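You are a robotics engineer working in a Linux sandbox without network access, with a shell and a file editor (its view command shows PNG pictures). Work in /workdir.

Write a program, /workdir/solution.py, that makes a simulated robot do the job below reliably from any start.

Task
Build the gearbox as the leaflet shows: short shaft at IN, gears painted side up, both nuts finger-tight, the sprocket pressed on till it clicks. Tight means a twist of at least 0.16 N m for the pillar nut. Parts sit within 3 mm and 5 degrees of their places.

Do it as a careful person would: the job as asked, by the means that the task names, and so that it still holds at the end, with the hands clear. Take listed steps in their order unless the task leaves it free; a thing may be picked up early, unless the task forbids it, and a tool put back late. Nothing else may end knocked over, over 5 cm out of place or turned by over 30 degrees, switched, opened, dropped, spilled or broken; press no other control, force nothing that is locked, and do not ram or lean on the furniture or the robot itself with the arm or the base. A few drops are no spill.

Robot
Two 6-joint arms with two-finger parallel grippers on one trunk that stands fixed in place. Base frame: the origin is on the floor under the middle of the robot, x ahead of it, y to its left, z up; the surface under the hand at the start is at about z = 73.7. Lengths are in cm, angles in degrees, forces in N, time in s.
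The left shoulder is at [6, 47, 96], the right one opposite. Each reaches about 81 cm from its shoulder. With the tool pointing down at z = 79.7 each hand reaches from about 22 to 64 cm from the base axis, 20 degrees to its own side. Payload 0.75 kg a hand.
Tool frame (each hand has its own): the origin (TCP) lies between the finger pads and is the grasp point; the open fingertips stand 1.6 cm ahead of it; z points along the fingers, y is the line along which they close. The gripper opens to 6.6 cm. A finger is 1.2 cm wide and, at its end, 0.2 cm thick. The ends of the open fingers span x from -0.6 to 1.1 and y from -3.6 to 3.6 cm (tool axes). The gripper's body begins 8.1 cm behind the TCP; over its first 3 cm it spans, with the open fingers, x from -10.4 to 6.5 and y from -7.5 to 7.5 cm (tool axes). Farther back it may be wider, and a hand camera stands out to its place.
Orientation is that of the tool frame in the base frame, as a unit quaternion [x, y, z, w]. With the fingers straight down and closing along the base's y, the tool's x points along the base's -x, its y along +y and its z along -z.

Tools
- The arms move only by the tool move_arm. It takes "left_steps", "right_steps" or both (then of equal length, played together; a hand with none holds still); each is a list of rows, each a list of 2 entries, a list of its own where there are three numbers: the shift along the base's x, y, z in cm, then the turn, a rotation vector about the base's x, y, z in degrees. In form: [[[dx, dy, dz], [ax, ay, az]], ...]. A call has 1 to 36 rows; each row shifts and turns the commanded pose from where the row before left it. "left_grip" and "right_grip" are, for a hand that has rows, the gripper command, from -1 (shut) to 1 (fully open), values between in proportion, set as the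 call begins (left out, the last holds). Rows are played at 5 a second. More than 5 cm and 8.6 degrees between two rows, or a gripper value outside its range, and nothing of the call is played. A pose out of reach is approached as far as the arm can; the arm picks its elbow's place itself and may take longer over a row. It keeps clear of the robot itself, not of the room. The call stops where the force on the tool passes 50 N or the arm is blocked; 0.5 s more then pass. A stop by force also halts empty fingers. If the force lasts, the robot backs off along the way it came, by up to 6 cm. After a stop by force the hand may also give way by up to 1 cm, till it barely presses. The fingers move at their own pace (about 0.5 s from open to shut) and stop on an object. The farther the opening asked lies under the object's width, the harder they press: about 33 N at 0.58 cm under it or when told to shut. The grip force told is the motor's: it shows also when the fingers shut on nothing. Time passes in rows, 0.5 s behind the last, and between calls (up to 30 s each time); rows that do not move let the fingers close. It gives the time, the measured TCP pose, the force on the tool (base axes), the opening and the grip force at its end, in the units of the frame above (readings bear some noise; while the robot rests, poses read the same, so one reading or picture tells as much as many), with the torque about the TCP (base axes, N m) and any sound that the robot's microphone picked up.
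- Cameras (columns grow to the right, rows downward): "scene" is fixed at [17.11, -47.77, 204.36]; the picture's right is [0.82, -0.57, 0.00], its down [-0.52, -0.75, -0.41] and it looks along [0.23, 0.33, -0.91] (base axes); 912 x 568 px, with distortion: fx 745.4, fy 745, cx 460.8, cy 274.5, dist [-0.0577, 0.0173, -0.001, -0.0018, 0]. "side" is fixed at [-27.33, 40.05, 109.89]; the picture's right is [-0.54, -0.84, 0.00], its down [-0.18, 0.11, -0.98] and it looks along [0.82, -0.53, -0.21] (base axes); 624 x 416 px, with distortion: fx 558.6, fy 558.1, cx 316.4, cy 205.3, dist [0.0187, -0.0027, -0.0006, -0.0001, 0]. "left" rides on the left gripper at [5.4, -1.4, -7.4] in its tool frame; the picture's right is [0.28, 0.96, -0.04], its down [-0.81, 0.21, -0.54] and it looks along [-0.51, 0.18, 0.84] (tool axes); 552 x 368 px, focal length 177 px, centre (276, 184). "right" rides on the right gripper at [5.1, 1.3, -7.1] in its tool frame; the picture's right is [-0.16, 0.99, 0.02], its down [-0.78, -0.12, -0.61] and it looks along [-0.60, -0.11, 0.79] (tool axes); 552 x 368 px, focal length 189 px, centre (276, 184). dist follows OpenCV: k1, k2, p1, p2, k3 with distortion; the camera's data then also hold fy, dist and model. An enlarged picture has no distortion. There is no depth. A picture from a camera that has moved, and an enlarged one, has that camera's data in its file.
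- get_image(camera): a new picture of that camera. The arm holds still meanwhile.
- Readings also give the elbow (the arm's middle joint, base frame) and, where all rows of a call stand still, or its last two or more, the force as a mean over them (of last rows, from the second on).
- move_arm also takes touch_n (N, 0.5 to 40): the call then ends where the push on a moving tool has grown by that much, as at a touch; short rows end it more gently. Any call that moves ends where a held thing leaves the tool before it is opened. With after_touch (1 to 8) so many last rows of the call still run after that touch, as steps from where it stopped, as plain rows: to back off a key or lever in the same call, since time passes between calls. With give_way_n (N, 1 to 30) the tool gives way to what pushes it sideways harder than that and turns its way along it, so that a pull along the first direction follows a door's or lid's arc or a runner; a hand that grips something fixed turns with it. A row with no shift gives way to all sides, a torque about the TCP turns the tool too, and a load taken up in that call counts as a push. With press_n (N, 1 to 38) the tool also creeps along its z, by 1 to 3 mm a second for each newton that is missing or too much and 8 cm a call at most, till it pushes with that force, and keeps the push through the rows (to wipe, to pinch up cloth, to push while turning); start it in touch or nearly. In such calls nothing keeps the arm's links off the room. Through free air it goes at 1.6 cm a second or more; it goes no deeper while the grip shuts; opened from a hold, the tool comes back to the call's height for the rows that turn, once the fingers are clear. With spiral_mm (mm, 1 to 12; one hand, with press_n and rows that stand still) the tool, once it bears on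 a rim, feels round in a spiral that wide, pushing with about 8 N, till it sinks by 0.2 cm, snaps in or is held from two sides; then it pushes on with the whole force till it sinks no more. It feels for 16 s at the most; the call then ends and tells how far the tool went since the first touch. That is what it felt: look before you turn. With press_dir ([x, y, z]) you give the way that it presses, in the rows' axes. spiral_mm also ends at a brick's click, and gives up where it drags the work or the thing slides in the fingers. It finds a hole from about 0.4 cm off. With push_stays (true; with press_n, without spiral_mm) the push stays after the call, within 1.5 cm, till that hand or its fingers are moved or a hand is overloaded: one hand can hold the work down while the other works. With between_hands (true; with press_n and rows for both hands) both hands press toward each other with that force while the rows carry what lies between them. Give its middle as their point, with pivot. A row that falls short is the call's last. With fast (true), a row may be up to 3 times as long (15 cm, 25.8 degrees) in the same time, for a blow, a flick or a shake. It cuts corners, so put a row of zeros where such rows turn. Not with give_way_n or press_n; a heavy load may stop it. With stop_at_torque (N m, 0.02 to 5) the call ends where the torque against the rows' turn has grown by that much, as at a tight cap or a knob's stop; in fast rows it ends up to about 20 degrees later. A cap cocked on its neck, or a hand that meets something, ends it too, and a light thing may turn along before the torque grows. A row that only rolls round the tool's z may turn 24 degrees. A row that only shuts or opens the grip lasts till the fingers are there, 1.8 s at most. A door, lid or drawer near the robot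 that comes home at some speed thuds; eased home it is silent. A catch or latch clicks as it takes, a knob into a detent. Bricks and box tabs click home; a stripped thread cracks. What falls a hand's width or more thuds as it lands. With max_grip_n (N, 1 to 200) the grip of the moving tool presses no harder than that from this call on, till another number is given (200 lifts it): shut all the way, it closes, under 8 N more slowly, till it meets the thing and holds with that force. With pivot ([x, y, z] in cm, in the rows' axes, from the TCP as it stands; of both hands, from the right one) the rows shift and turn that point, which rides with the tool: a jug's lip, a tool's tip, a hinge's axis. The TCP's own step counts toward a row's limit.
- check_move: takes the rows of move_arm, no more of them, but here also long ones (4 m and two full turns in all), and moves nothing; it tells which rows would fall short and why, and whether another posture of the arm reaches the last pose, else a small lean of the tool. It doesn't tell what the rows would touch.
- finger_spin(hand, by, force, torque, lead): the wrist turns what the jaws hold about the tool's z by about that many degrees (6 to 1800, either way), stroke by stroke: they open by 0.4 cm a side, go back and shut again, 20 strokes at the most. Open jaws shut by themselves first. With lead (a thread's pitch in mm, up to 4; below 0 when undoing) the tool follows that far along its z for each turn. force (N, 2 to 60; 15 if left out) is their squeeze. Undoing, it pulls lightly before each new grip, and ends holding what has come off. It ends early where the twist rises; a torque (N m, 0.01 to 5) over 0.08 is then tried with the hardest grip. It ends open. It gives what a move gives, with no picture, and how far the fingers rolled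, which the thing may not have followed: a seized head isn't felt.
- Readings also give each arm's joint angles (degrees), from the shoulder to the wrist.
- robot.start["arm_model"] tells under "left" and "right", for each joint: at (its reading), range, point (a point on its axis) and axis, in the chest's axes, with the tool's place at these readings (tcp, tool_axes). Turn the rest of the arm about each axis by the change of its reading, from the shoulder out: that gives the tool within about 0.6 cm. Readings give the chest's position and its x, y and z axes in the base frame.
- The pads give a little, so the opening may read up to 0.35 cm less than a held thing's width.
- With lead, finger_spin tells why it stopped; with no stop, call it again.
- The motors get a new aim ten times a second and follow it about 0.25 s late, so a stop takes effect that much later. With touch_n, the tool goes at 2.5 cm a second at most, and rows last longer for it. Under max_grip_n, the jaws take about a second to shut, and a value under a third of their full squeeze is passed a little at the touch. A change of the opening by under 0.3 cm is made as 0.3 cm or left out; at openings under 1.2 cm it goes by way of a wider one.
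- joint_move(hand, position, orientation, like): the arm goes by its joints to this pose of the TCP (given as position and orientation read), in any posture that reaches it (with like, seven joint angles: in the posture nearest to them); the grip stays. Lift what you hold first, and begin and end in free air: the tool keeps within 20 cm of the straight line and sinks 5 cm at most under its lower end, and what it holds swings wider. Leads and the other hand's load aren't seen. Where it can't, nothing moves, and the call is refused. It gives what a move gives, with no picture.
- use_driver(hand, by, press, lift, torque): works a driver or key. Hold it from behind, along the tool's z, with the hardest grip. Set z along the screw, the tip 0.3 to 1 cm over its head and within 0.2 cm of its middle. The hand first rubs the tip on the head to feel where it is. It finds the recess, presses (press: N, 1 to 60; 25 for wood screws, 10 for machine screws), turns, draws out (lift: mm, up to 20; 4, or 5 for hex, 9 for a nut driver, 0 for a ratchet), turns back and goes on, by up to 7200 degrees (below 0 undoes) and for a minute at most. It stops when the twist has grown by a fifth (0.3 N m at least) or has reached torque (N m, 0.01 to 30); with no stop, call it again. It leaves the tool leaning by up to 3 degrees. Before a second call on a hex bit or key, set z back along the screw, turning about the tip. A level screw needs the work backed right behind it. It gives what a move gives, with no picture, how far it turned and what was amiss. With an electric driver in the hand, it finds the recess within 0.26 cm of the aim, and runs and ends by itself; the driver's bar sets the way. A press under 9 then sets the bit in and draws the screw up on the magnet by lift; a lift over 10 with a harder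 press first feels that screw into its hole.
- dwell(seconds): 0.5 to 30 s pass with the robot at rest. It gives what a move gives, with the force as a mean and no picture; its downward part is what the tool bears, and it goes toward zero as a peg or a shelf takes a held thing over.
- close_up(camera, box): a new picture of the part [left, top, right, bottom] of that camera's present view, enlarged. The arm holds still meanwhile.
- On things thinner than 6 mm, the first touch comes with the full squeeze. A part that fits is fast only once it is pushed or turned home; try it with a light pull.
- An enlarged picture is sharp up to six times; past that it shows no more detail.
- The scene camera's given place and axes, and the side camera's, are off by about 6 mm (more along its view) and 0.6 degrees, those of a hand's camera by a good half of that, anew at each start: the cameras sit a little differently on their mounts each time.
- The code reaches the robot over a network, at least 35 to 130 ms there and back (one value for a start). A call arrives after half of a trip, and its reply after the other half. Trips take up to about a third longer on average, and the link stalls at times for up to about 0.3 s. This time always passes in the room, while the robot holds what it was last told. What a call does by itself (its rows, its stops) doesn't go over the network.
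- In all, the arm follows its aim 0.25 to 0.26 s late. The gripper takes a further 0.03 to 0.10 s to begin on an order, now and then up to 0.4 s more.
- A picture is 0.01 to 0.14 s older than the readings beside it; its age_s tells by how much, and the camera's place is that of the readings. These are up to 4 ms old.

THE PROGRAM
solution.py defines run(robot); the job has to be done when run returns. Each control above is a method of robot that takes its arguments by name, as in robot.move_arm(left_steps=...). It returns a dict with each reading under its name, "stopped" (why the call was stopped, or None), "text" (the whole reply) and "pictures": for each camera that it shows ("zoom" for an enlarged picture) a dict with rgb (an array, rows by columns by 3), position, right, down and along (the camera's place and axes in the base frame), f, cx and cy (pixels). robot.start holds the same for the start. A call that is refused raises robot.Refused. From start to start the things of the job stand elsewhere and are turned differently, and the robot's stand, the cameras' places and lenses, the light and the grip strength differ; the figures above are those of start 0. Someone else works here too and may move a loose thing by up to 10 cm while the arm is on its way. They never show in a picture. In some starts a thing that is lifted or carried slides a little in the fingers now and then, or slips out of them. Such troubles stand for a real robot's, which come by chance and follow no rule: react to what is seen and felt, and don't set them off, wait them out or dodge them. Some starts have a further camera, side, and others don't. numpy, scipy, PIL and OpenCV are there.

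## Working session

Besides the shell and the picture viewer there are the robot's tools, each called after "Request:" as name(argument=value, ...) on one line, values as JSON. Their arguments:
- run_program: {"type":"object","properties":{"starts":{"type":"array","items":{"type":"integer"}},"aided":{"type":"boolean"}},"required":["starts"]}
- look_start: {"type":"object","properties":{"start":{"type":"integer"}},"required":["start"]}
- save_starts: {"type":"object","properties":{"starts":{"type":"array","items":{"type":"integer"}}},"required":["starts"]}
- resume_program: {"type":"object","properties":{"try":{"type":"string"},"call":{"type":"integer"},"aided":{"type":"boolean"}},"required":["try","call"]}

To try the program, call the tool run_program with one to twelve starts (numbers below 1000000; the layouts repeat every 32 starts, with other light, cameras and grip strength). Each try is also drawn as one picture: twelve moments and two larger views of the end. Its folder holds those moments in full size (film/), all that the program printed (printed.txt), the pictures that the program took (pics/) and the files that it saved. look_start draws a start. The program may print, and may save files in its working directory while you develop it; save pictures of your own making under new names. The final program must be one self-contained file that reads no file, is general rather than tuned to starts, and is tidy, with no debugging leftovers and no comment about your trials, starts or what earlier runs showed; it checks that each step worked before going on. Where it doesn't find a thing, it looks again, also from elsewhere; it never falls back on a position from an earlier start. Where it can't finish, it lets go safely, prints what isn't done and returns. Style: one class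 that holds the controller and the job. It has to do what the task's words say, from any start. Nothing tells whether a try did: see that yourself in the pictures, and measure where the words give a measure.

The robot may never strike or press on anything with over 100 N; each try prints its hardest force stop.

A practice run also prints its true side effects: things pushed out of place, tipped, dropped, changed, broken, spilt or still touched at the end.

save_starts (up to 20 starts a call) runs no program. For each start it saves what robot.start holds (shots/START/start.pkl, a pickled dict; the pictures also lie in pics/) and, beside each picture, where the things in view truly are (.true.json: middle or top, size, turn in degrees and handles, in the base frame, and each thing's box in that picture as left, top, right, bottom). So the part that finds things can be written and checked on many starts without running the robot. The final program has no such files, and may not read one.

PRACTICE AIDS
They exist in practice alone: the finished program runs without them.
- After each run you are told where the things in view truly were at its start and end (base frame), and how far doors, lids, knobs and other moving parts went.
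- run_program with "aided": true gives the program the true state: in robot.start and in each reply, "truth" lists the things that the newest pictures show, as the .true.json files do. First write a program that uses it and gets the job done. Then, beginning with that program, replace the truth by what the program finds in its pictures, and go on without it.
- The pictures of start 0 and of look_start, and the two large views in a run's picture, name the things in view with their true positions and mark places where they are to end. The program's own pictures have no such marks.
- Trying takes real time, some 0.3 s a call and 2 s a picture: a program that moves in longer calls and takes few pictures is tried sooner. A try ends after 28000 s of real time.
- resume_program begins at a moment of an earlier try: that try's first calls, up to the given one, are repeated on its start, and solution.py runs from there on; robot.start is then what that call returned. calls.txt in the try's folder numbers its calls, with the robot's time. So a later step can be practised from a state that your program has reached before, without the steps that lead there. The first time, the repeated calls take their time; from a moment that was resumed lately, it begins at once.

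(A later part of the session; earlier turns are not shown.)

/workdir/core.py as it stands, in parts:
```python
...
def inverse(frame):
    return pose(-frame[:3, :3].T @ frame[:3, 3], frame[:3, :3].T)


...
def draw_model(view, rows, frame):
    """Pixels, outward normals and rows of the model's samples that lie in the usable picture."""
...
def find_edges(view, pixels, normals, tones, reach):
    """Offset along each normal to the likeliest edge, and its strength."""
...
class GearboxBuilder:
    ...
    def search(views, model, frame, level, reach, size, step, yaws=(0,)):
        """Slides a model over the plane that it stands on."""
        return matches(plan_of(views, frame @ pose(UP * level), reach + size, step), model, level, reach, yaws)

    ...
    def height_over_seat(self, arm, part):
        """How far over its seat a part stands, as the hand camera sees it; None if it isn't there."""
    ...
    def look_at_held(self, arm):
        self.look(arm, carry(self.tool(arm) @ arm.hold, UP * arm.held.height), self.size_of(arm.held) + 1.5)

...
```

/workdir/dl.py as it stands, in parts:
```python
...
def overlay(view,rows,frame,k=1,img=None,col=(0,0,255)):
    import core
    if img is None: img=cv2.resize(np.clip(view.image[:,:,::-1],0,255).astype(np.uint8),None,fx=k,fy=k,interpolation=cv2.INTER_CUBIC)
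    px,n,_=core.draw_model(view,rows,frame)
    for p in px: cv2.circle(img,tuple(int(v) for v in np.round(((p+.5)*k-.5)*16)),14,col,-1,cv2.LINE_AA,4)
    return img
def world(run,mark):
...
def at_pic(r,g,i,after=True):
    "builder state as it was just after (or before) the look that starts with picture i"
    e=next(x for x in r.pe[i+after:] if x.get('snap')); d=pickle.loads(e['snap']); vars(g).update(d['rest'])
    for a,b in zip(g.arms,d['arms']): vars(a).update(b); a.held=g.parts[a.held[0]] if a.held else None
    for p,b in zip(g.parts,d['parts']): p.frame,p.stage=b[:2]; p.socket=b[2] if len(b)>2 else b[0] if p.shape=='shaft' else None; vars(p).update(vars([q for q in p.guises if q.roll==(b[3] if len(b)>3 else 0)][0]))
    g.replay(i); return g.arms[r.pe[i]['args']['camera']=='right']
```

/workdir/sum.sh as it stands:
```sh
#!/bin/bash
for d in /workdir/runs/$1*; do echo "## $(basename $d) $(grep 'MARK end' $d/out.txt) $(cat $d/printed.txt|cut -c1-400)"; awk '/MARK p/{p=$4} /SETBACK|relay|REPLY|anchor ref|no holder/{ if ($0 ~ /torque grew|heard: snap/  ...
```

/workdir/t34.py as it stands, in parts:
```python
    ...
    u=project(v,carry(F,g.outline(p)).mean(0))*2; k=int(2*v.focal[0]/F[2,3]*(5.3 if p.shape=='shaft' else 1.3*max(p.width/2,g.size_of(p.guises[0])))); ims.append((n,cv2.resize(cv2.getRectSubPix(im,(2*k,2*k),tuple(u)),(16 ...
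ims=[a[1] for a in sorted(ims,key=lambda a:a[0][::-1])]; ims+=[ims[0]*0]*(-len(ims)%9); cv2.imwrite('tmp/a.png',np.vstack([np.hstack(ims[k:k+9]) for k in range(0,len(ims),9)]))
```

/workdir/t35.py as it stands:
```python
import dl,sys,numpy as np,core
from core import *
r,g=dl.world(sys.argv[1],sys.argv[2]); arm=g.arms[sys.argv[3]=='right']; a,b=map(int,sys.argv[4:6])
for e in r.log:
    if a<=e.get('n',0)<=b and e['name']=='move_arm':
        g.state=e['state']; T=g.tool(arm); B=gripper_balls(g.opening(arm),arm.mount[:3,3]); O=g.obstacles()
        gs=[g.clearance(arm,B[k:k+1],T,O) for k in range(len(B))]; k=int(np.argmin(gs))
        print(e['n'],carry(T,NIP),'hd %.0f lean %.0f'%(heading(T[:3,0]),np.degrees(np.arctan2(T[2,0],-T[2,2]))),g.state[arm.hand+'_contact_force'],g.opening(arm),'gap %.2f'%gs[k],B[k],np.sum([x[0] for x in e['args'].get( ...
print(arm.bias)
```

Request:
run_program(starts=[32,35,37,42,50,41], aided=true)

```text
start 32: the program ran to its end; ended at 2503 s after 1267 calls; force stops 0; side effects: none; picture: runs/028_start32/film.png
truly, at the start (base frame, cm): short shaft middle [57.1, 19.8, 78.1], turned -83.0 degrees; long shaft middle [57.8, 14.6, 78.9], turned -83.0 degrees; small red gear middle [55.0, 10.4, 74.4], turned 148.0 degrees; large red gear middle [38.1, -11.3, 74.4], turned -75.0 degrees; large yellow gear middle [45.5, 12.2, 74.4], turned 136.0 degrees; small yellow gear middle [45.2, -13.9, 74.4], turned -45.0 degrees; small blue gear middle [62.2, -22.5, 74.4], turned -50.0 degrees; large blue gear middle [44.7, -24.5, 74.4], turned -99.0 degrees; ball bearing middle [51.4, 17.2, 74.4], turned 104.0 degrees; ball bearing middle [53.8, -30.3, 74.4], turned 38.0 degrees; bearing plate middle [39.6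, 3.8, 74.3], turned -81.0 degrees; pillar nut middle [59.9, -16.9, 74.4], turned 128.0 degrees; pillar nut middle [44.4, 1.1, 74.4], turned 175.0 degrees; chain sprocket middle [33.0, 6.0, 74.4], turned 137.0 degrees; oil pipe middle [43.1, -43.2, 76.8], turned -83.0 degrees
truly, at the end (base frame, cm): short shaft middle [52.6, -0.1, 78.7], turned -86.0 degrees; long shaft middle [53.1, -4.0, 79.4], turned -83.0 degrees; small red gear middle [52.6, -0.1, 77.7], turned 164.0 degrees; large red gear middle [53.1, -4.0, 77.7], turned -115.0 degrees; large yellow gear middle [52.6, -0.1, 79.0], turned 9.0 degrees; small yellow gear middle [53.1, -4.0, 79.0], turned -46.0 degrees; small blue gear middle [52.7, -0.1, 80.4], turned -5.0 degrees; large blue gear middle [53.1, -4.1, 80.4], turned -179.0 degrees; ball bearing middle [53.1, -4.0, 81.6], turned 97.0 degrees; ball bearing middle [52.6, -0.1, 81.7], turned 98.0 degrees; bearing plate middle [52.9, -2.1, 82.2], turned -83.0 degrees; pillar nut middle [52.0, 4.9, 83.4], turned -91.0 degrees; pillar nut middle [53.8, -9.0, 83.4], turned 155.0 degrees; chain sprocket middle [53.1, -4.0, 83.6], turned 106.0 degrees; oil pipe middle [43.1, -43.2, 76.8], turned -83.0 degrees; tappet bucket middle [47.7, -41.4, 75.1], turned -36.0 degrees

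start 35: the program ran to its end; ended at 2518 s after 1284 calls; force stops 0; side effects: none; picture: runs/028_start35/film.png
truly, at the start (base frame, cm): short shaft middle [58.4, 12.0, 78.3], turned -84.0 degrees; long shaft middle [57.8, 17.5, 79.1], turned -84.0 degrees; small red gear middle [43.7, -14.5, 74.4], turned -7.0 degrees; large red gear middle [37.6, 19.3, 74.4], turned -154.0 degrees; large yellow gear middle [43.6, -33.4, 74.4], turned 95.0 degrees; small yellow gear middle [42.6, -23.2, 74.4], turned 155.0 degrees; small blue gear middle [39.3, 10.8, 74.4], turned -152.0 degrees; large blue gear middle [63.5, -14.0, 74.4], turned -88.0 degrees; ball bearing middle [53.0, -28.4, 74.3], turned -156.0 degrees; ball bearing middle [44.5, 19.0, 74.3], turned 157.0 degrees; bearing plate middle [38.9, -1.8, 74.3], turned -107.0 degrees; pillar nut middle [58.0, -21.1, 74.4], turned -14.0 degrees; pillar nut middle [32.9, 9.6, 74.4], turned 15.0 degrees; chain sprocket middle [47.4, 13.1, 74.4], turned -20.0 degrees
truly, at the end (base frame, cm): short shaft middle [53.0, -2.3, 78.9], turned 4.0 degrees; long shaft middle [53.5, -6.5, 79.7], turned -73.0 degrees; small red gear middle [53.0, -2.3, 77.9], turned -22.0 degrees; large red gear middle [53.4, -6.5, 77.9], turned 77.0 degrees; large yellow gear middle [53.0, -2.3, 79.3], turned -115.0 degrees; small yellow gear middle [53.5, -6.5, 79.3], turned -131.0 degrees; small blue gear middle [53.0, -2.3, 80.7], turned -117.0 degrees; large blue gear middle [53.5, -6.5, 80.7], turned -58.0 degrees; ball bearing middle [53.0, -2.3, 82.0], turned -31.0 degrees; ball bearing middle [53.5, -6.5, 82.0], turned 168.0 degrees; bearing plate middle [53.3, -4.3, 82.6], turned -84.0 degrees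; pillar nut middle [54.0, -11.7, 83.9], turned -45.0 degrees; pillar nut middle [52.4, 2.9, 83.9], turned 18.0 degrees; chain sprocket middle [53.5, -6.5, 84.1], turned -158.0 degrees; oil pipe middle [42.7, -45.4, 77.2], turned -84.0 degrees; tappet bucket middle [50.4, -47.8, 75.0], turned -72.0 degrees

start 37: the program ran to its end; ended at 1977 s after 669 calls; force stops 0; side effects: none; picture: runs/028_start37/film.png
truly, at the start (base frame, cm): short shaft middle [50.8, 14.5, 78.5], turned -90.0 degrees; long shaft middle [50.8, 20.1, 79.3], turned -90.0 degrees; small red gear middle [43.9, -16.8, 74.6], turned -157.0 degrees; large red gear middle [32.3, -20.0, 74.6], turned 18.0 degrees; large yellow gear middle [38.9, 13.3, 74.6], turned 30.0 degrees; small yellow gear middle [45.9, 12.8, 74.6], turned -86.0 degrees; small blue gear middle [42.8, 21.5, 74.6], turned -72.0 degrees; large blue gear middle [24.8, -21.2, 74.6], turned -69.0 degrees; ball bearing middle [39.4, -26.7, 74.6], turned -25.0 degrees; ball bearing middle [52.3, -8.7, 74.6], turned 3.0 degrees; bearing plate middle [28.7, 1.7, 74.5], turned 81.0 degrees; pillar nut middle [38.9, 19.6, 74.6], turned 46.0 degrees; pillar nut middle [31.3, 15.4, 74.6], turned 60.0 degrees; chain sprocket middle [33.3, -11.6, 74.7], turned 173.0 degrees; tappet bucket middle [36.5, -35.0, 75.2], turned -49.0 degrees; tappet bucket middle [44.2, -34.1, 75.2], turned -88.0 degrees
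truly, at the end (base frame, cm): short shaft middle [43.8, 0.9, 79.1], turned -94.0 degrees; long shaft middle [43.8, -3.3, 79.9], turned -102.0 degrees; small red gear middle [27.3, -13.4, 74.6], turned 21.0 degrees; large red gear middle [32.3, -20.0, 74.6], turned 18.0 degrees; large yellow gear middle [38.9, 13.3, 74.6], turned 30.0 degrees; small yellow gear middle [45.9, 12.8, 74.6], turned -86.0 degrees; small blue gear middle [42.8, 21.5, 74.6], turned -72.0 degrees; large blue gear middle [24.7, -21.3, 74.6], turned -69.0 degrees; ball bearing middle [39.4, -26.7, 74.6], turned -25.0 degrees; ball bearing middle [52.3, -8.7, 74.6], turned 3.0 degrees; bearing plate middle [28.7, 1.7, 74.5], turned 81.0 degrees; pillar nut middle [38.9, 19.6, 74.6], turned 46.0 degrees; pillar nut middle [31.3, 15.4, 74.6], turned 60.0 degrees; chain sprocket middle [33.4, -11.5, 74.7], turned 172.0 degrees; oil pipe middle [28.9, -40.8, 77.2], turned -90.0 degrees; tappet bucket middle [33.2, -45.3, 75.2], turned -42.0 degrees
Stopped, as the small red gear is nowhere to be seen. Not done: small red gear, large red gear, large yellow gear, small yellow gear, small blue gear, large blue gear, bearing, bearing, plate, nut, nut, sprocket.

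start 42: the program ran to its end; ended at 2238 s after 1107 calls; force stops 0; side effects: none; picture: runs/028_start42/film.png
truly, at the start (base frame, cm): short shaft middle [54.6, 22.9, 78.9], turned -89.0 degrees; long shaft middle [54.7, 17.3, 79.7], turned -89.0 degrees; small red gear middle [37.8, 4.1, 75.0], turned 8.0 degrees; large red gear middle [47.0, -23.3, 75.0], turned -142.0 degrees; large yellow gear middle [47.4, -13.2, 75.0], turned -22.0 degrees; small yellow gear middle [56.4, 11.3, 75.0], turned -5.0 degrees; small blue gear middle [43.3, 24.4, 75.0], turned 42.0 degrees; large blue gear middle [39.4, -10.0, 75.0], turned -132.0 degrees; ball bearing middle [56.9, -9.6, 75.0], turned -3.0 degrees; ball bearing middle [42.6, 17.9, 75.0], turned 72.0 degrees; bearing plate middle [31.1, 5.3, 74.9], turned -105.0 degrees; pillar nut middle [37.0, 24.6, 75.0], turned 59.0 degrees; pillar nut middle [58.3, -20.1, 75.0], turned -178.0 degrees; chain sprocket middle [29.6, -32.1, 75.1], turned -38.0 degrees; oil pipe middle [34.0, -38.5, 77.4], turned -89.0 degrees; tappet bucket middle [40.7, -35.7, 75.6], turned -37.0 degrees
truly, at the end (base frame, cm): short shaft middle [48.0, 3.5, 79.5], turned -103.0 degrees; long shaft middle [48.1, -0.7, 80.3], turned -92.0 degrees; small red gear middle [48.0, 3.5, 78.5], turned 7.0 degrees; large red gear middle [48.1, -0.7, 78.5], turned -178.0 degrees; large yellow gear middle [48.0, 3.5, 79.9], turned -37.0 degrees; small yellow gear middle [48.1, -0.7, 79.9], turned 131.0 degrees; small blue gear middle [48.0, 3.5, 81.3], turned 72.0 degrees; large blue gear middle [48.1, -0.7, 81.3], turned 173.0 degrees; ball bearing middle [48.1, -0.7, 82.7], turned 45.0 degrees; ball bearing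 middle [48.0, 3.5, 82.7], turned 101.0 degrees; bearing plate middle [48.0, 1.4, 83.2], turned -89.0 degrees; pillar nut middle [47.9, 8.8, 84.5], turned -110.0 degrees; pillar nut middle [48.3, -6.0, 84.5], turned 93.0 degrees; chain sprocket middle [48.1, -0.7, 84.7], turned 37.0 degrees; oil pipe middle [34.0, -38.5, 77.4], turned -89.0 degrees; tappet bucket middle [41.7, -44.1, 75.6], turned -129.0 degrees

start 50: the program ran to its end; ended at 2277 s after 972 calls; force stops 0; side effects: none; picture: runs/028_start50/film.png
truly, at the start (base frame, cm): short shaft middle [63.2, 19.5, 78.0], turned -101.0 degrees; long shaft middle [62.2, 14.4, 78.7], turned -101.0 degrees; small red gear middle [36.9, 21.9, 74.3], turned -55.0 degrees; large red gear middle [49.9, 22.2, 74.3], turned 98.0 degrees; large yellow gear middle [39.3, -25.7, 74.3], turned 49.0 degrees; small yellow gear middle [43.1, -14.7, 74.3], turned 161.0 degrees; small blue gear middle [36.2, -9.4, 74.3], turned -85.0 degrees; large blue gear middle [59.2, -11.7, 74.3], turned 102.0 degrees; ball bearing middle [33.5, -18.1, 74.3], turned 144.0 degrees; ball bearing middle [34.2, 9.4, 74.3], turned -89.0 degrees; bearing plate middle [42.6, 8.1, 74.2], turned -95.0 degrees; pillar nut middle [32.9, 0.9, 74.3], turned 27.0 degrees; pillar nut middle [43.3, 21.8, 74.3], turned 3.0 degrees; chain sprocket middle [46.0, -24.9, 74.4], turned -154.0 degrees; tappet bucket middle [42.2, -32.6, 75.0], turned -101.0 degrees; oil pipe middle [29.9, -35.7, 76.8], turned -101.0 degrees
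truly, at the end (base frame, cm): short shaft middle [52.6, 2.1, 78.6], turned -120.0 degrees; long shaft middle [51.9, -1.8, 79.3], turned -116.0 degrees; small red gear middle [52.6, 2.1, 77.6], turned 98.0 degrees; large red gear middle [51.8, -1.8, 77.6], turned 117.0 degrees; large yellow gear middle [52.6, 2.1, 78.9], turned 128.0 degrees; small yellow gear middle [51.9, -1.8, 78.9], turned 101.0 degrees; small blue gear middle [52.7, 2.1, 80.2], turned -140.0 degrees; large blue gear middle [51.9, -1.8, 80.2], turned 122.0 degrees; ball bearing middle [52.6, 2.1, 81.5], turned 74.0 degrees; ball bearing middle [34.1, 9.2, 75.0], turned -71.0 degrees; bearing plate middle [42.6, 8.1, 74.2], turned -95.0 degrees; pillar nut middle [32.9, 0.9, 74.3], turned 27.0 degrees; pillar nut middle [43.3, 21.8, 74.3], turned 3.0 degrees; chain sprocket middle [46.0, -24.9, 74.4], turned -154.0 degrees; oil pipe middle [29.9, -35.7, 76.8], turned -101.0 degrees; tappet bucket middle [33.8, -39.7, 75.0], turned -115.0 degrees
Stopped, as the bearing is nowhere to be seen. Not done: bearing, plate, nut, nut, sprocket.

start 41: the program ran to its end; ended at 2281 s after 1191 calls; force stops 0; side effects: none; picture: runs/028_start41/film.png
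truly, at the start (base frame, cm): short shaft middle [57.3, 17.8, 78.5], turned -97.0 degrees; long shaft middle [56.7, 12.5, 79.3], turned -97.0 degrees; small red gear middle [34.1, 20.9, 74.8], turned 55.0 degrees; large red gear middle [35.5, -18.7, 74.8], turned -30.0 degrees; large yellow gear middle [42.0, -29.1, 74.8], turned -121.0 degrees; small yellow gear middle [36.8, -7.0, 74.8], turned 102.0 degrees; small blue gear middle [40.3, 9.0, 74.8], turned 91.0 degrees; large blue gear middle [48.8, 11.5, 74.8], turned 99.0 degrees; ball bearing middle [58.5, -26.3, 74.8], turned -95.0 degrees; ball bearing middle [41.3, 3.8, 74.8], turned 79.0 degrees; bearing plate middle [57.7, -6.7, 74.8], turned 79.0 degrees; pillar nut middle [49.6, -15.4, 74.8], turned -49.0 degrees; pillar nut middle [29.7, 15.8, 74.8], turned 68.0 degrees; chain sprocket middle [45.0, -17.5, 74.9], turned 128.0 degrees; oil pipe middle [28.3, -39.9, 77.8], turned -97.0 degrees; tappet bucket middle [37.1, -40.3, 75.6], turned -117.0 degrees
truly, at the end (base frame, cm): short shaft middle [48.1, -0.4, 79.1], turned -122.0 degrees; long shaft middle [47.6, -4.3, 79.9], turned -77.0 degrees; small red gear middle [48.1, -0.4, 78.1], turned 95.0 degrees; large red gear middle [47.6, -4.4, 78.1], turned -81.0 degrees; large yellow gear middle [48.1, -0.4, 79.5], turned 167.0 degrees; small yellow gear middle [47.6, -4.4, 79.5], turned 92.0 degrees; small blue gear middle [48.1, -0.4, 80.8], turned 101.0 degrees; large blue gear middle [47.6, -4.4, 80.8], turned 104.0 degrees; ball bearing middle [47.6, -4.3, 82.1], turned 17.0 degrees; ball bearing middle [48.1, -0.4, 82.1], turned 4.0 degrees; bearing plate middle [47.9, -2.4, 82.6], turned 83.0 degrees; pillar nut middle [47.0, -9.3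, 83.8], turned 171.0 degrees; pillar nut middle [48.7, 4.5, 83.8], turned 28.0 degrees; chain sprocket middle [47.6, -4.3, 84.0], turned -17.0 degrees; oil pipe middle [28.3, -39.9, 77.8], turned -97.0 degrees; tappet bucket middle [32.7, -45.6, 75.6], turned -110.0 degrees
```

```bash
cd /workdir && ./sum.sh 028 24 | sed 's/SETBACK //; s/ p[0-9]* / /2; s/  */ /g' | grep -v relay | cut -c1-90
```

```text
## 028_start32 1267 p414 MARK end t=2502 
 p0 118 toppled TRUE [ 0.7 0.6 -3.8] y101 t93
 p1 118 the long shaft is nowhere to be seen
 p1 143 the long shaft is not where it was
 p3 284 toppled TRUE [-0.8 3.1 0.1] y50 t180
 p4 284 the large yellow gear is nowhere to be seen
 p4 331 the large yellow gear is not where it was
 p7 523 toppled TRUE [-0.6 0.3 0.8] y-168 t90
 p9 577 the bearing is nowhere to be seen
 p10 698 toppled TRUE [-0.3 0. 0.1] y79 t94
 p12 930 the nut is nowhere to be seen
 p12 1167 toppled TRUE [1.8 1.7 0.1] y57 t180
 p13 1167 the sprocket is nowhere to be seen
 p13 1215 the sprocket is not where it was
## 028_start35 1284 p436 MARK end t=2517 
 86 p50 toppled TRUE [ 1.4 -1.7 -3.2] y47 t93
 p0 86 the short shaft is nowhere to be seen
 p0 114 the short shaft is not where it was
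 p2 245 toppled TRUE [-2.3 -1.5 0.2] y87 t180
 p3 245 the large red gear is nowhere to be seen
 p3 293 the large red gear is not where it was
 p4 390 toppled TRUE [-3.4 2.3 0.2] y-119 t180
 p5 390 the small yellow gear is nowhere to be seen
 p5 434 the small yellow gear is not where it was
 p7 562 toppled TRUE [-0.7 -0.4 1. ] y117 t90
 p9 597 the bearing is nowhere to be seen
 p10 722 toppled TRUE [-0.5 0.2 0.2] y89 t94
 p12 979 the nut is nowhere to be seen
 p12 1176 toppled TRUE [-0.4 0.4 1.5] y-81 t107
 p13 1176 the sprocket is nowhere to be seen
 p13 1227 the sprocket is not where it was
## 028_start37 669 p392 MARK end t=1977 Stopped, as the small red gear is nowhere to be se
 p0 120 toppled TRUE [ 4.2 1.3 -4.1] y38 t93
 p1 120 the long shaft is nowhere to be seen
 p1 147 the long shaft is not where it was
 p1 244 toppled TRUE [-0.2 -0.4 3.2] y-89 t114
 p2 244 the small red gear is nowhere to be seen
 p2 294 the small red gear is not where it was
 p2 330 the small red gear is nowhere to be seen
 p2 372 the small red gear is nowhere to be seen
 p2 414 the small red gear is nowhere to be seen
 p2 456 the small red gear is nowhere to be seen
 p2 498 the small red gear is nowhere to be seen
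 p2 540 the small red gear is nowhere to be seen
 p2 582 the small red gear is nowhere to be seen
 p2 624 the small red gear is nowhere to be seen
 p2 666 the small red gear is nowhere to be seen
## 028_start41 1191 p449 MARK end t=2281 
 p0 116 toppled TRUE [ 2.2 -1.1 -3.9] y44 t93
 p1 116 the long shaft is nowhere to be seen
 p1 145 the long shaft is not where it was
 p3 290 toppled TRUE [-1.5 3.7 -0.1] y-18 t180
 p4 290 the large yellow gear is nowhere to be seen
 p4 336 the large yellow gear is not where it was
 p7 502 toppled TRUE [0.4 0.4 0.7] y63 t90
 p9 560 the bearing is nowhere to be seen
 p10 679 toppled TRUE [0.2 0.1 0.1] y-172 t99
 p12 851 the nut is nowhere to be seen
 p12 1046 toppled TRUE [-0.8 2.3 0. ] y63 t180
 p13 1046 the sprocket is nowhere to be seen
 p13 1093 the sprocket is not where it was
 p13 1120 the sprocket is not where it was
## 028_start42 1107 p494 MARK end t=2238 
 88 p53 toppled TRUE [-0.3 -2.1 -3.1] y-31 t93
 p0 88 the short shaft is nowhere to be seen
 p0 116 the short shaft is not where it was
 p2 243 toppled TRUE [-2.8 1.6 0.3] y79 t180
 p3 243 the large red gear is nowhere to be seen
 p3 290 the large red gear is not where it was
 p3 318 the large red gear is not where it was
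 p4 421 toppled TRUE [0. 0.6 3.5] y-179 t115
 p5 421 the small yellow gear is nowhere to be seen
 p5 482 the fingers missed the small yellow gear
 p7 614 toppled TRUE [1.4 0.2 1. ] y166 t90
 p9 648 the bearing is nowhere to be seen
 p10 771 toppled TRUE [0.1 0.6 0.3] y76 t92
 p12 859 the nut is nowhere to be seen
 p12 1000 toppled TRUE [0.9 2.6 0.3] y-150 t180
 p13 1000 the sprocket is nowhere to be seen
 p13 1048 the sprocket is not where it was
## 028_start50 972 p539 MARK end t=2277 Stopped, as the bearing is nowhere to be seen. Not
 p1 142 toppled TRUE [-1.5 -2.5 -0.2] y-13 t180
 p2 142 the small red gear is nowhere to be seen
 p2 187 the small red gear is not where it was
 p3 293 toppled TRUE [ 0.6 1.7 -0.2] y14 t180
 p4 293 the large yellow gear is nowhere to be seen
 p4 320 the large yellow gear is not where it was
 p4 363 the large yellow gear is not where it was
 p7 525 toppled TRUE [0.7 0. 0.5] y-71 t90
 p9 558 the bearing is nowhere to be seen
 p9 582 the bearing is not where it was
 p9 601 the bearing is not where it was
 p9 620 the bearing is not where it was
 p9 676 the fingers missed the bearing
 p9 708 the bearing is out of reach
 p9 745 the bearing is nowhere to be seen
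 p9 786 the bearing is nowhere to be seen
 p9 847 the fingers missed the bearing
 p9 886 the bearing is nowhere to be seen
 p9 927 the bearing is nowhere to be seen
 p9 968 the bearing is nowhere to be seen
```

```bash
cd /workdir && awk '$1>=280 && $1<=332' runs/028_start37/out.txt | grep -Ev "housing|learn|travel|found (nut|bear|large|plate|spro|small [by])" | cut -c1-150; echo; awk '$1>=558 && $1<=680' runs/028_start50/out.txt | grep -E "bearing|refine|grasp|gripped" | cut -c1-130; grep -h -B4 -m1 "shaft is not where" runs/028_start3[25]/out.txt | grep -v "learn\|housing" | cut -c1-130
```

```text
291 p139 spot small red gear 0 0.19 0.22 108 [ 27.23 -13.15  77.68] [ 2.52 -0.21 -0.01]
291 p139 spot small red gear -118 0.37 0.28 102 [ 27.09 -13.25  77.64] [ 2.37 -0.3  -0.05]
291 p139 spot small red gear 90 0.51 0.37 38 [ 27.24 -13.88  77.68] [ 2.53 -0.93 -0.01]
291 p139 ===== small red gear right -46 2.9
294 p141 spot small red gear 90 0.49 0.31 39 [ 27.83 -13.48  77.64] [ 0.59  0.4  -0.04]
294 p141 SETBACK the small red gear is not where it was
294 p141 MARK safe294 t=609
330 p167 SETBACK the small red gear is nowhere to be seen
330 p167 MARK safe330 t=714

558 p264 seen bearing 0.89 125 [-0.01  0.02 -0.  ] TRUE [ 0.8  0.1 -0.2] y74 t1
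558 p264 SETBACK the bearing is nowhere to be seen
562 p266 seen bearing 0.15 109 [ 0.03  0.21 -0.07] TRUE [ 1.5  3.8 -0.1] y74 t1
579 p280 found bearing 90 0.62 TRUE [0.8 0.2 0.4] y-71 t90
582 p282 spot bearing 0 0.22 0.11 132 [33.19  9.02 73.86] [-0.07  0.   -0.05]
582 p282 spot bearing 90 0.47 0.31 36 [33.14  9.52 73.89] [-0.12  0.51 -0.02]
582 p282 SETBACK the bearing is not where it was
598 p296 found bearing 90 0.47 TRUE [0.8 0.2 0.4] y-71 t90
601 p298 spot bearing 0 0.20 0.08 132 [33.21  9.04 73.86] [-0.06  0.02 -0.04]
601 p298 spot bearing 90 0.48 0.32 34 [33.13  9.53 73.88] [-0.13  0.51 -0.03]
601 p298 SETBACK the bearing is not where it was
617 p312 found bearing 90 0.48 TRUE [ 6.4 35.3  0.4] y-71 t90
620 p314 spot bearing 0 0.03 0.02 132 [ 24.39 -24.97  73.9 ] [-3.28  1.11 -0.  ]
620 p314 spot bearing 90 0.18 0.24 34 [ 24.6  -25.05  73.9 ] [-3.07  1.04 -0.  ]
620 p314 SETBACK the bearing is not where it was
656 p340 found bearing 90 0.49 TRUE [-11.4 -11.8   7. ] y74 t1
661 p342 spot bearing 0 0.20 0.12 118 [64.12 16.38 73.92] [0.13 2.45 0.03]
661 p342 spot bearing 90 0.49 0.47 36 [64.12 16.34 73.91] [0.13 2.42 0.02]
661 p342 relay bearing left 17 0 54.3 [36.55 -3.11 73.89]
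665 p344 spot bearing 90 0.52 0.45 29 [64.56 16.81 73.91] [0.44 0.47 0.  ]
665 p344 refine 12.42 21 [0.08 0.14 1.45] 0.80
668 p346 spot bearing 90 0.47 0.43 30 [64.41 16.3  73.91] [-0.15 -0.51  0.  ]
675 p346 at grasp [ 0.21 -0.02  0.45] [-0.13 -0.44 -1.07 -0.23  0.23 -0.25]
676 p346 gripped 0.00 2.62
676 p346 SETBACK the fingers missed the bearing
139 p76 travel left 1 4.5 49
143 p78 spot long shaft 0 0.64 0.23 116 [56.6  12.6  73.97] [-1.46 -1.88  0.03]
143 p78 SETBACK the long shaft is not where it was
--
110 p66 travel left 1 5.0 52
114 p68 spot short shaft 0 0.33 0.16 115 [57.2  13.44 73.83] [-1.66  1.6   0.08]
114 p68 SETBACK the short shaft is not where it was
```

```bash
cd /workdir && cat > t40.py <<'E'
import glob,sys,re,numpy as np
for d in sorted(sum([glob.glob('runs/%s*/out.txt'%a) for a in sys.argv[1:]],[])):
    S=[];o=[]
    for l in open(d):
        if ' strokes ' in l: S=[]; h=l.split()[3:6]
        m=re.search(r'swung (\S+) (\w+) \[.*?\] (\S+) (\S+) (\S+)',l)
        if m: S.append([float(m[k]) for k in (1,3,4,5)])
        if 'TWIST' in l:
            S=np.array(S); free=S[S[:,1]<=S[:,1].min()+.011]; base=np.median(free[:,2])
            o.append('%s%s/%d n%d F%.0f base%.2f max%.2f last%.2f sp%.2f'%(h[0][0],h[1],float(h[2]),len(S),S[-1,3],base,S[-5:,2].max(),S[-1,2],S[-1,1]-S[:,1].min()))
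    if o: print(d[5:8],d.split('start')[1][:-8],' | '.join(o))
E
python3 t40.py 026 028
```

```text
026 12 l0/300 n10 F32 base0.10 max0.42 last0.42 sp0.03 | l0/300 n10 F33 base-0.12 max0.51 last0.51 sp0.03
026 14 l-19/120 n25 F33 base0.11 max0.43 last0.40 sp0.12
026 15 r-19/120 n19 F33 base0.08 max0.47 last0.47 sp0.03 | r0/300 n9 F33 base0.12 max0.48 last0.48 sp0.06
026 16 l-26/60 n33 F33 base0.08 max0.34 last0.30 sp0.10 | r0/300 n9 F33 base0.12 max0.43 last0.31 sp0.10
026 17 l0/300 n10 F33 base0.10 max0.45 last0.39 sp0.12 | l-19/60 n32 F33 base0.10 max0.39 last0.39 sp0.08
026 18 l-12/60 n37 F32 base0.11 max0.58 last0.44 sp0.16 | r-12/120 n23 F31 base-0.01 max0.54 last0.54 sp0.10
026 19 l-12/60 n28 F32 base0.08 max0.37 last0.33 sp0.11 | r0/300 n9 F33 base0.10 max0.36 last0.33 sp0.11
026 9 l-19/120 n24 F33 base0.10 max0.37 last0.33 sp0.11 | r0/300 n11 F33 base0.10 max0.39 last0.36 sp0.10
028 32 l-19/60 n40 F31 base0.07 max0.55 last0.44 sp0.16 | r-32/120 n21 F32 base0.10 max0.58 last0.50 sp0.11
028 35 l-26/60 n40 F33 base0.08 max0.56 last0.43 sp0.12 | r-12/120 n21 F33 base0.11 max0.45 last0.44 sp0.09
028 41 l-19/120 n24 F32 base0.09 max0.41 last0.41 sp0.13 | r0/300 n16 F32 base0.09 max0.46 last0.40 sp0.10
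028 42 l0/300 n9 F33 base0.12 max0.39 last0.35 sp0.10 | r0/300 n8 F33 base0.10 max0.32 last0.32 sp0.08
```

```bash
cd /workdir && python3 t35.py runs/026_start19 safe510 left 499 511 | cut -c1-200
```

```text
499 [49.73  3.3  83.81] hd 117 lean -12 [-12.2, 9.6, -0.3] 3.36 gap 0.86 [ 0.31 -1.67  1.63  0.  ] [0 0 0] [ 43.  55.  41.   6.  71. -19.]
500 [49.74  3.23 84.2 ] hd 177 lean -12 [-10.8, 12.5, -0.6] 3.36 gap 0.85 [ 0.31 -1.67  1.63  0.  ] [-0.46 -0.48  0.17] [47. 59. 32. -7. 79. 47.]
501 [49.71  3.2  83.76] hd 177 lean -12 [-9.2, 10.3, -1.3] 3.36 gap 0.85 [ 0.31 -1.67  1.63  0.  ] [-0.08  0.03 -0.41] [47. 59. 33. -7. 78. 47.]
502 [49.74  3.12 83.76] hd 177 lean -12 [7.9, -8.9, 5.8] 1.18 gap -0.12 [ 0.31 -0.58  1.63  0.  ] [0 0 0] [47. 59. 33. -7. 78. 47.]
503 [49.69  3.08 83.75] hd 118 lean -12 [-11.5, 9.8, -0.1] 1.18 gap -0.14 [0.31 0.58 1.63 0.  ] [0.55 0.39 0.09] [ 43.  55.  42.   6.  71. -18.]
504 [49.84  3.05 83.79] hd 117 lean -12 [3.5, -4.2, 2.5] 3.36 gap 0.86 [ 0.31 -1.67  1.63  0.  ] [0 0 0] [ 43.  55.  42.   6.  70. -19.]
505 [49.76  3.19 83.98] hd 177 lean -12 [-8.0, 9.6, 0.4] 3.36 gap 0.89 [ 0.31 -1.67  1.63  0.  ] [-0.46 -0.49  0.16] [47. 59. 33. -7. 78. 47.]
506 [49.63  3.18 82.96] hd 177 lean -12 [6.8, -6.2, 0.8] 3.36 gap 0.23 [ 0.81 -1.84  1.63  0.  ] [-0.18  0.03 -0.66] [47. 59. 34. -7. 77. 47.]
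507 [49.81  3.05 84.08] hd 177 lean -12 [0.9, -0.7, -3.9] 3.36 gap 0.92 [0.31 1.67 1.63 0.  ] [ 0.33 -0.32  2.73] [47. 59. 33. -7. 78. 47.]
508 [49.76  3.07 83.47] hd 177 lean -12 [7.6, -6.6, 0.6] 3.36 gap 0.74 [ 0.81 -1.84  1.63  0.  ] [-0.27  0.26 -1.98] [47. 59. 33. -7. 78. 47.]
509 [49.82  2.88 84.65] hd 177 lean -12 [-3.5, 4.2, -2.2] 3.36 gap 0.75 [0.31 1.67 1.63 0.  ] [ 0.32 -0.1   1.84] [47. 59. 32. -7. 79. 47.]
510 [49.82  2.84 84.75] hd 177 lean -12 [-1.1, 1.1, -0.7] 0.0 gap 0.03 [0.81 0.16 1.63 0.  ] [0 0 0] [47. 59. 32. -7. 79. 47.]
511 [49.78  2.81 84.75] hd 177 lean -12 [0.8, -0.2, -2.7] 0.81 gap 0.02 [0.81 0.57 1.63 0.  ] [0 0 0] [47. 59. 32. -7. 79. 47.]
[-0.01  0.57 -1.58 -0.07  0.77 -0.16]
```

```bash
cd /workdir && cat > t41.py <<'E'
import glob,sys,re,numpy as np
np.set_printoptions(precision=2,suppress=True)
T=''.join(open(d).read() for a in sys.argv[1:] for d in glob.glob('runs/%s*/out.txt'%a))
for k in ('at grasp ','lined ',r'stroke \S+ '):
    M=np.array([[float(v) for v in m.split()] for m in re.findall(k+r'\[(.*?)\]',T)]); h=np.hypot(M[:,0],M[:,1])
    print(k,len(M),'xy',np.percentile(h,[50,90,99,100]),'z',np.percentile(M[:,2],[0,1,10,50,90,99,100]))
H=np.array([[float(a),float(b)] for a,b in re.findall(r' hold (\S+) (\S+)',T)]).max(1); print('hold',len(H),np.percentile(H,[0,1,5,20,50]))
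for k in ('short shaft','long shaft','gear','bearing','plate','nut','sprocket'):
    S=np.array([[float(a)]+[float(v) for v in b.split()] for a,b in re.findall(r'seen [a-z ]*'+k+r' (\S+) \d+ \[(.*?)\]',T)]); ok=S[:,0]>.5
    P=np.array(re.findall(r'spot [a-z ]*'+k+r' 0 (\S+) (\S+)',T),float); g=(P[:,0]>.4)&(P[:,1]>.5)
    print(k,'seen',np.sort(S[ok,0])[:4],'z',np.percentile(S[ok,3],[0,50,100]),'unseen',np.sort(S[~ok,0])[-3:],'| spot',np.sort(P[g,0])[:3],np.sort(P[g,1])[:3])
print('stuck',len(re.findall(' stuck ',T)),'entered',len(re.findall(' entered ',T)),'=====',len(re.findall('=====',T)))
E
python3 t41.py 026 028
```

```text
at grasp  238 xy [0.08 0.14 0.25 0.41] z [-0.2  -0.1  -0.08 -0.01  0.07  0.47  0.59]
lined  181 xy [0.06 0.09 0.1  0.16] z [-0.1   0.07  0.15  0.33  0.51  0.54  0.58]
stroke \S+  415 xy [0.06 0.13 0.21 0.28] z [-0.41 -0.32 -0.14 -0.02  0.11  0.34  0.97]
hold 534 [0.48 0.55 0.63 0.78 0.89]
short shaft seen [0.88 0.89 0.91 0.92] z [-0.11 -0.07 -0.02] unseen [0.14 0.14] | spot [0.6  0.64 0.64] [0.67 0.7  0.71]
long shaft seen [0.77 0.83 0.83 0.85] z [-0.09 -0.02  0.01] unseen [0.09 0.1  0.1 ] | spot [0.73 0.73 0.74] [0.62 0.68 0.81]
gear seen [0.92 0.92 0.93 0.94] z [-0.09 -0.04  0.01] unseen [0.49 0.49 0.49] | spot [0.84 0.89 0.9 ] [0.88 0.94 0.94]
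bearing seen [0.8  0.81 0.82 0.83] z [-0.01  0.08  2.66] unseen [0.17 0.18 0.19] | spot [0.88 0.89 0.92] [0.95 0.95 0.96]
plate seen [0.53 0.59 0.61 0.61] z [-0.11 -0.05  0.02] unseen [] | spot [0.78 0.79 0.79] [0.59 0.61 0.66]
nut seen [0.59 0.64 0.64 0.65] z [-0.02  0.58  0.91] unseen [0.31 0.33 0.33] | spot [0.93 0.93 0.93] [0.66 0.73 0.76]
sprocket seen [0.51 0.55 0.6  0.6 ] z [0.08 0.12 0.3 ] unseen [0.15 0.19 0.26] | spot [0.62 0.63 0.65] [0.67 0.71 0.72]
stuck 57 entered 181 ===== 192
```

```bash
cd /workdir && cat > t42.py <<'E'
import glob,sys,re,numpy as np,dl,cv2,core
from core import *
L=[]
for d in sorted(sum([glob.glob('runs/%s*'%a) for a in sys.argv[1:]],[])):
    for l in open(d+'/out.txt'):
        m=re.search(r'(=====|relay) ([a-z ]+) (left|right)',l)
        if m: name=m[2]
        m=re.search(r' p(\d+) hold (\S+) (\S+)',l)
        if m: L.append((max(float(m[2]),float(m[3])),'hold',name,d,int(m[1])))
        m=re.search(r' p(\d+) seen ([a-z ]+) (\S+)',l)
        if m and float(m[3])>.5: L.append((float(m[3]),'seen',m[2],d,int(m[1])))
L.sort(); done=set(); ims=[]
for n in ('short shaft','long shaft','gear','bearing','plate','nut','sprocket'): print(n,np.percentile([x[0] for x in L if x[1]=='hold' and n in x[2]],[0,10,50]))
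for s,k,name,d,i in L:
    if (k,name,d) in done or len(ims)>=12 or sum(x[:2]==(k,name) for x in done)>=2: continue
    done.add((k,name,d)); r,g=dl.world(d,'end'); arm=dl.at_pic(r,g,i-2,False); g.note=lambda *a:0; F=[]; fe=core.fit_edges
    def spy(v,m,*a,**kw):
        f=fe(v,m,*a,**kw)
        if a[1][0]<1: F.append((f.support,m,f.frame,v[-1]))
        return f
    core.fit_edges=spy
    try:
        if k=='hold': g.look_at_held(arm)
        else: g.height_over_seat(arm,[p for p in g.parts if p.name==name and p.stage=='fitted'][-1])
    except Setback: pass
    core.fit_edges=fe; s2,m,f,v=max(F,key=lambda x:x[0]); rows=m(inverse(f)[:3,3]); px,nn,seen=draw_model(v,rows,f); o,st=find_edges(v,px,nn,seen[:,6:9],2); ok=(abs(o)<1)&(st>4)
    im=dl.overlay(v,seen[ok],f,1,None,(0,255,0)); im=dl.overlay(v,seen[~ok],f,1,im); c=(px.max(0)+px.min(0))/2; h=int(np.ptp(px,axis=0).max()*1.15)
    im=cv2.resize(cv2.getRectSubPix(im,(h,h),tuple(c)),(300,300)); cv2.putText(im,'%s %s %.2f'%(d[5:],k,s2),(2,12),0,.45,(255,255,0)); ims.append(im)
cv2.imwrite('tmp/a.png',np.vstack([np.hstack(ims[k:k+4]) for k in range(0,12,4)]))
E
python3 t42.py 026 028
```

```text
short shaft [0.65 0.72 0.81]
long shaft [0.72 0.74 0.8 ]
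gear [0.87 0.9  0.94]
bearing [0.76 0.82 0.88]
plate [0.52 0.54 0.62]
nut [0.48 0.66 0.8 ]
sprocket [0.68 0.71 0.78]
```

View /workdir/tmp/a.png

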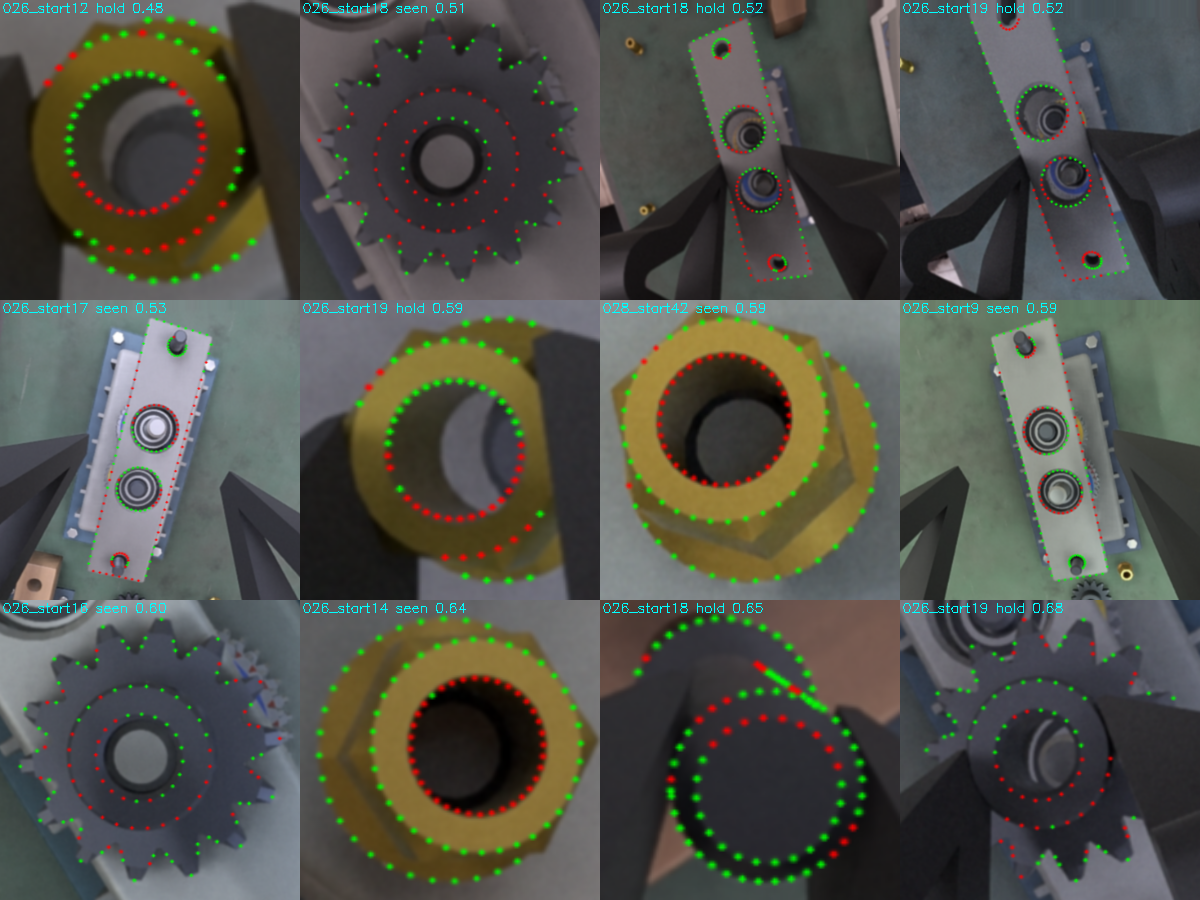

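```bash
cd /workdir && for d in runs/02[68]*; do echo $d $(grep -E "seen (sprocket|bearing) 0.[5-9]" $d/out.txt | sed -E 's/.*seen (.).* \[.* (\S+) *\] TRUE.*/\1\2/' | cut -c1-8) "|" $(awk '/===== sprocket/{f=1} f&&/ push /{printf "%s ",$4} /heard/{printf "snap "}' $d/out.txt); done; grep -h "REPLY" runs/02[4-8]*/out.txt | sed -E 's/^[0-9]+ p[0-9]+ //; s/[0-9.]+/N/g' | sort | uniq -c | cut -c1-200
```

```text
runs/026_start12 b0.86 b0.09 b2.33 b0.02 s0.2 s0.09 | 4 6 8 10 7 10 snap 13
runs/026_start14 b1.01 b0.02 b0.08 |
runs/026_start15 b1.02 b0.07 b2.65 b0.07 s0.12 | 4 snap 6
runs/026_start16 b1.09 b0.06 b2.66 b0.06 s0.15 | snap 4
runs/026_start17 b0.06 b0.03 s0.1 | 4 6 8 snap 10
runs/026_start18 b0.86 b0.08 b2.32 b-0.01 s0.3 s0.13 | 4 6 8 10 7 10 13 snap 16
runs/026_start19 b0.05 b0.14 s0.09 | 4 snap 6
runs/026_start9 b0.01 b0.03 s0.12 | snap 4
runs/028_start32 b1.03 b0.06 b2.54 b0.05 s0.08 | snap 4
runs/028_start35 b0.02 b2.08 b0.03 s0.08 | 4 snap 6
runs/028_start37 |
runs/028_start41 b0.83 b0.09 b1.46 b0.01 s0.25 s0.15 | 4 6 8 10 7 10 13 snap 16
runs/028_start42 b0.02 b0.03 s0.12 | 4 6 8 snap 10
runs/028_start50 b-0. |
     17 REPLY ['heard: snap']
      2 REPLY stopped in row N (left hand): the held thing left the tool; the commanded pose is now the measured one []
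     21 REPLY stopped in row N (left hand): the torque grew by the amount asked; the commanded pose is now the measured one []
      7 REPLY stopped in row N (right hand): the held thing left the tool; the commanded pose is now the measured one []
     25 REPLY stopped in row N (right hand): the torque grew by the amount asked; the commanded pose is now the measured one []
```

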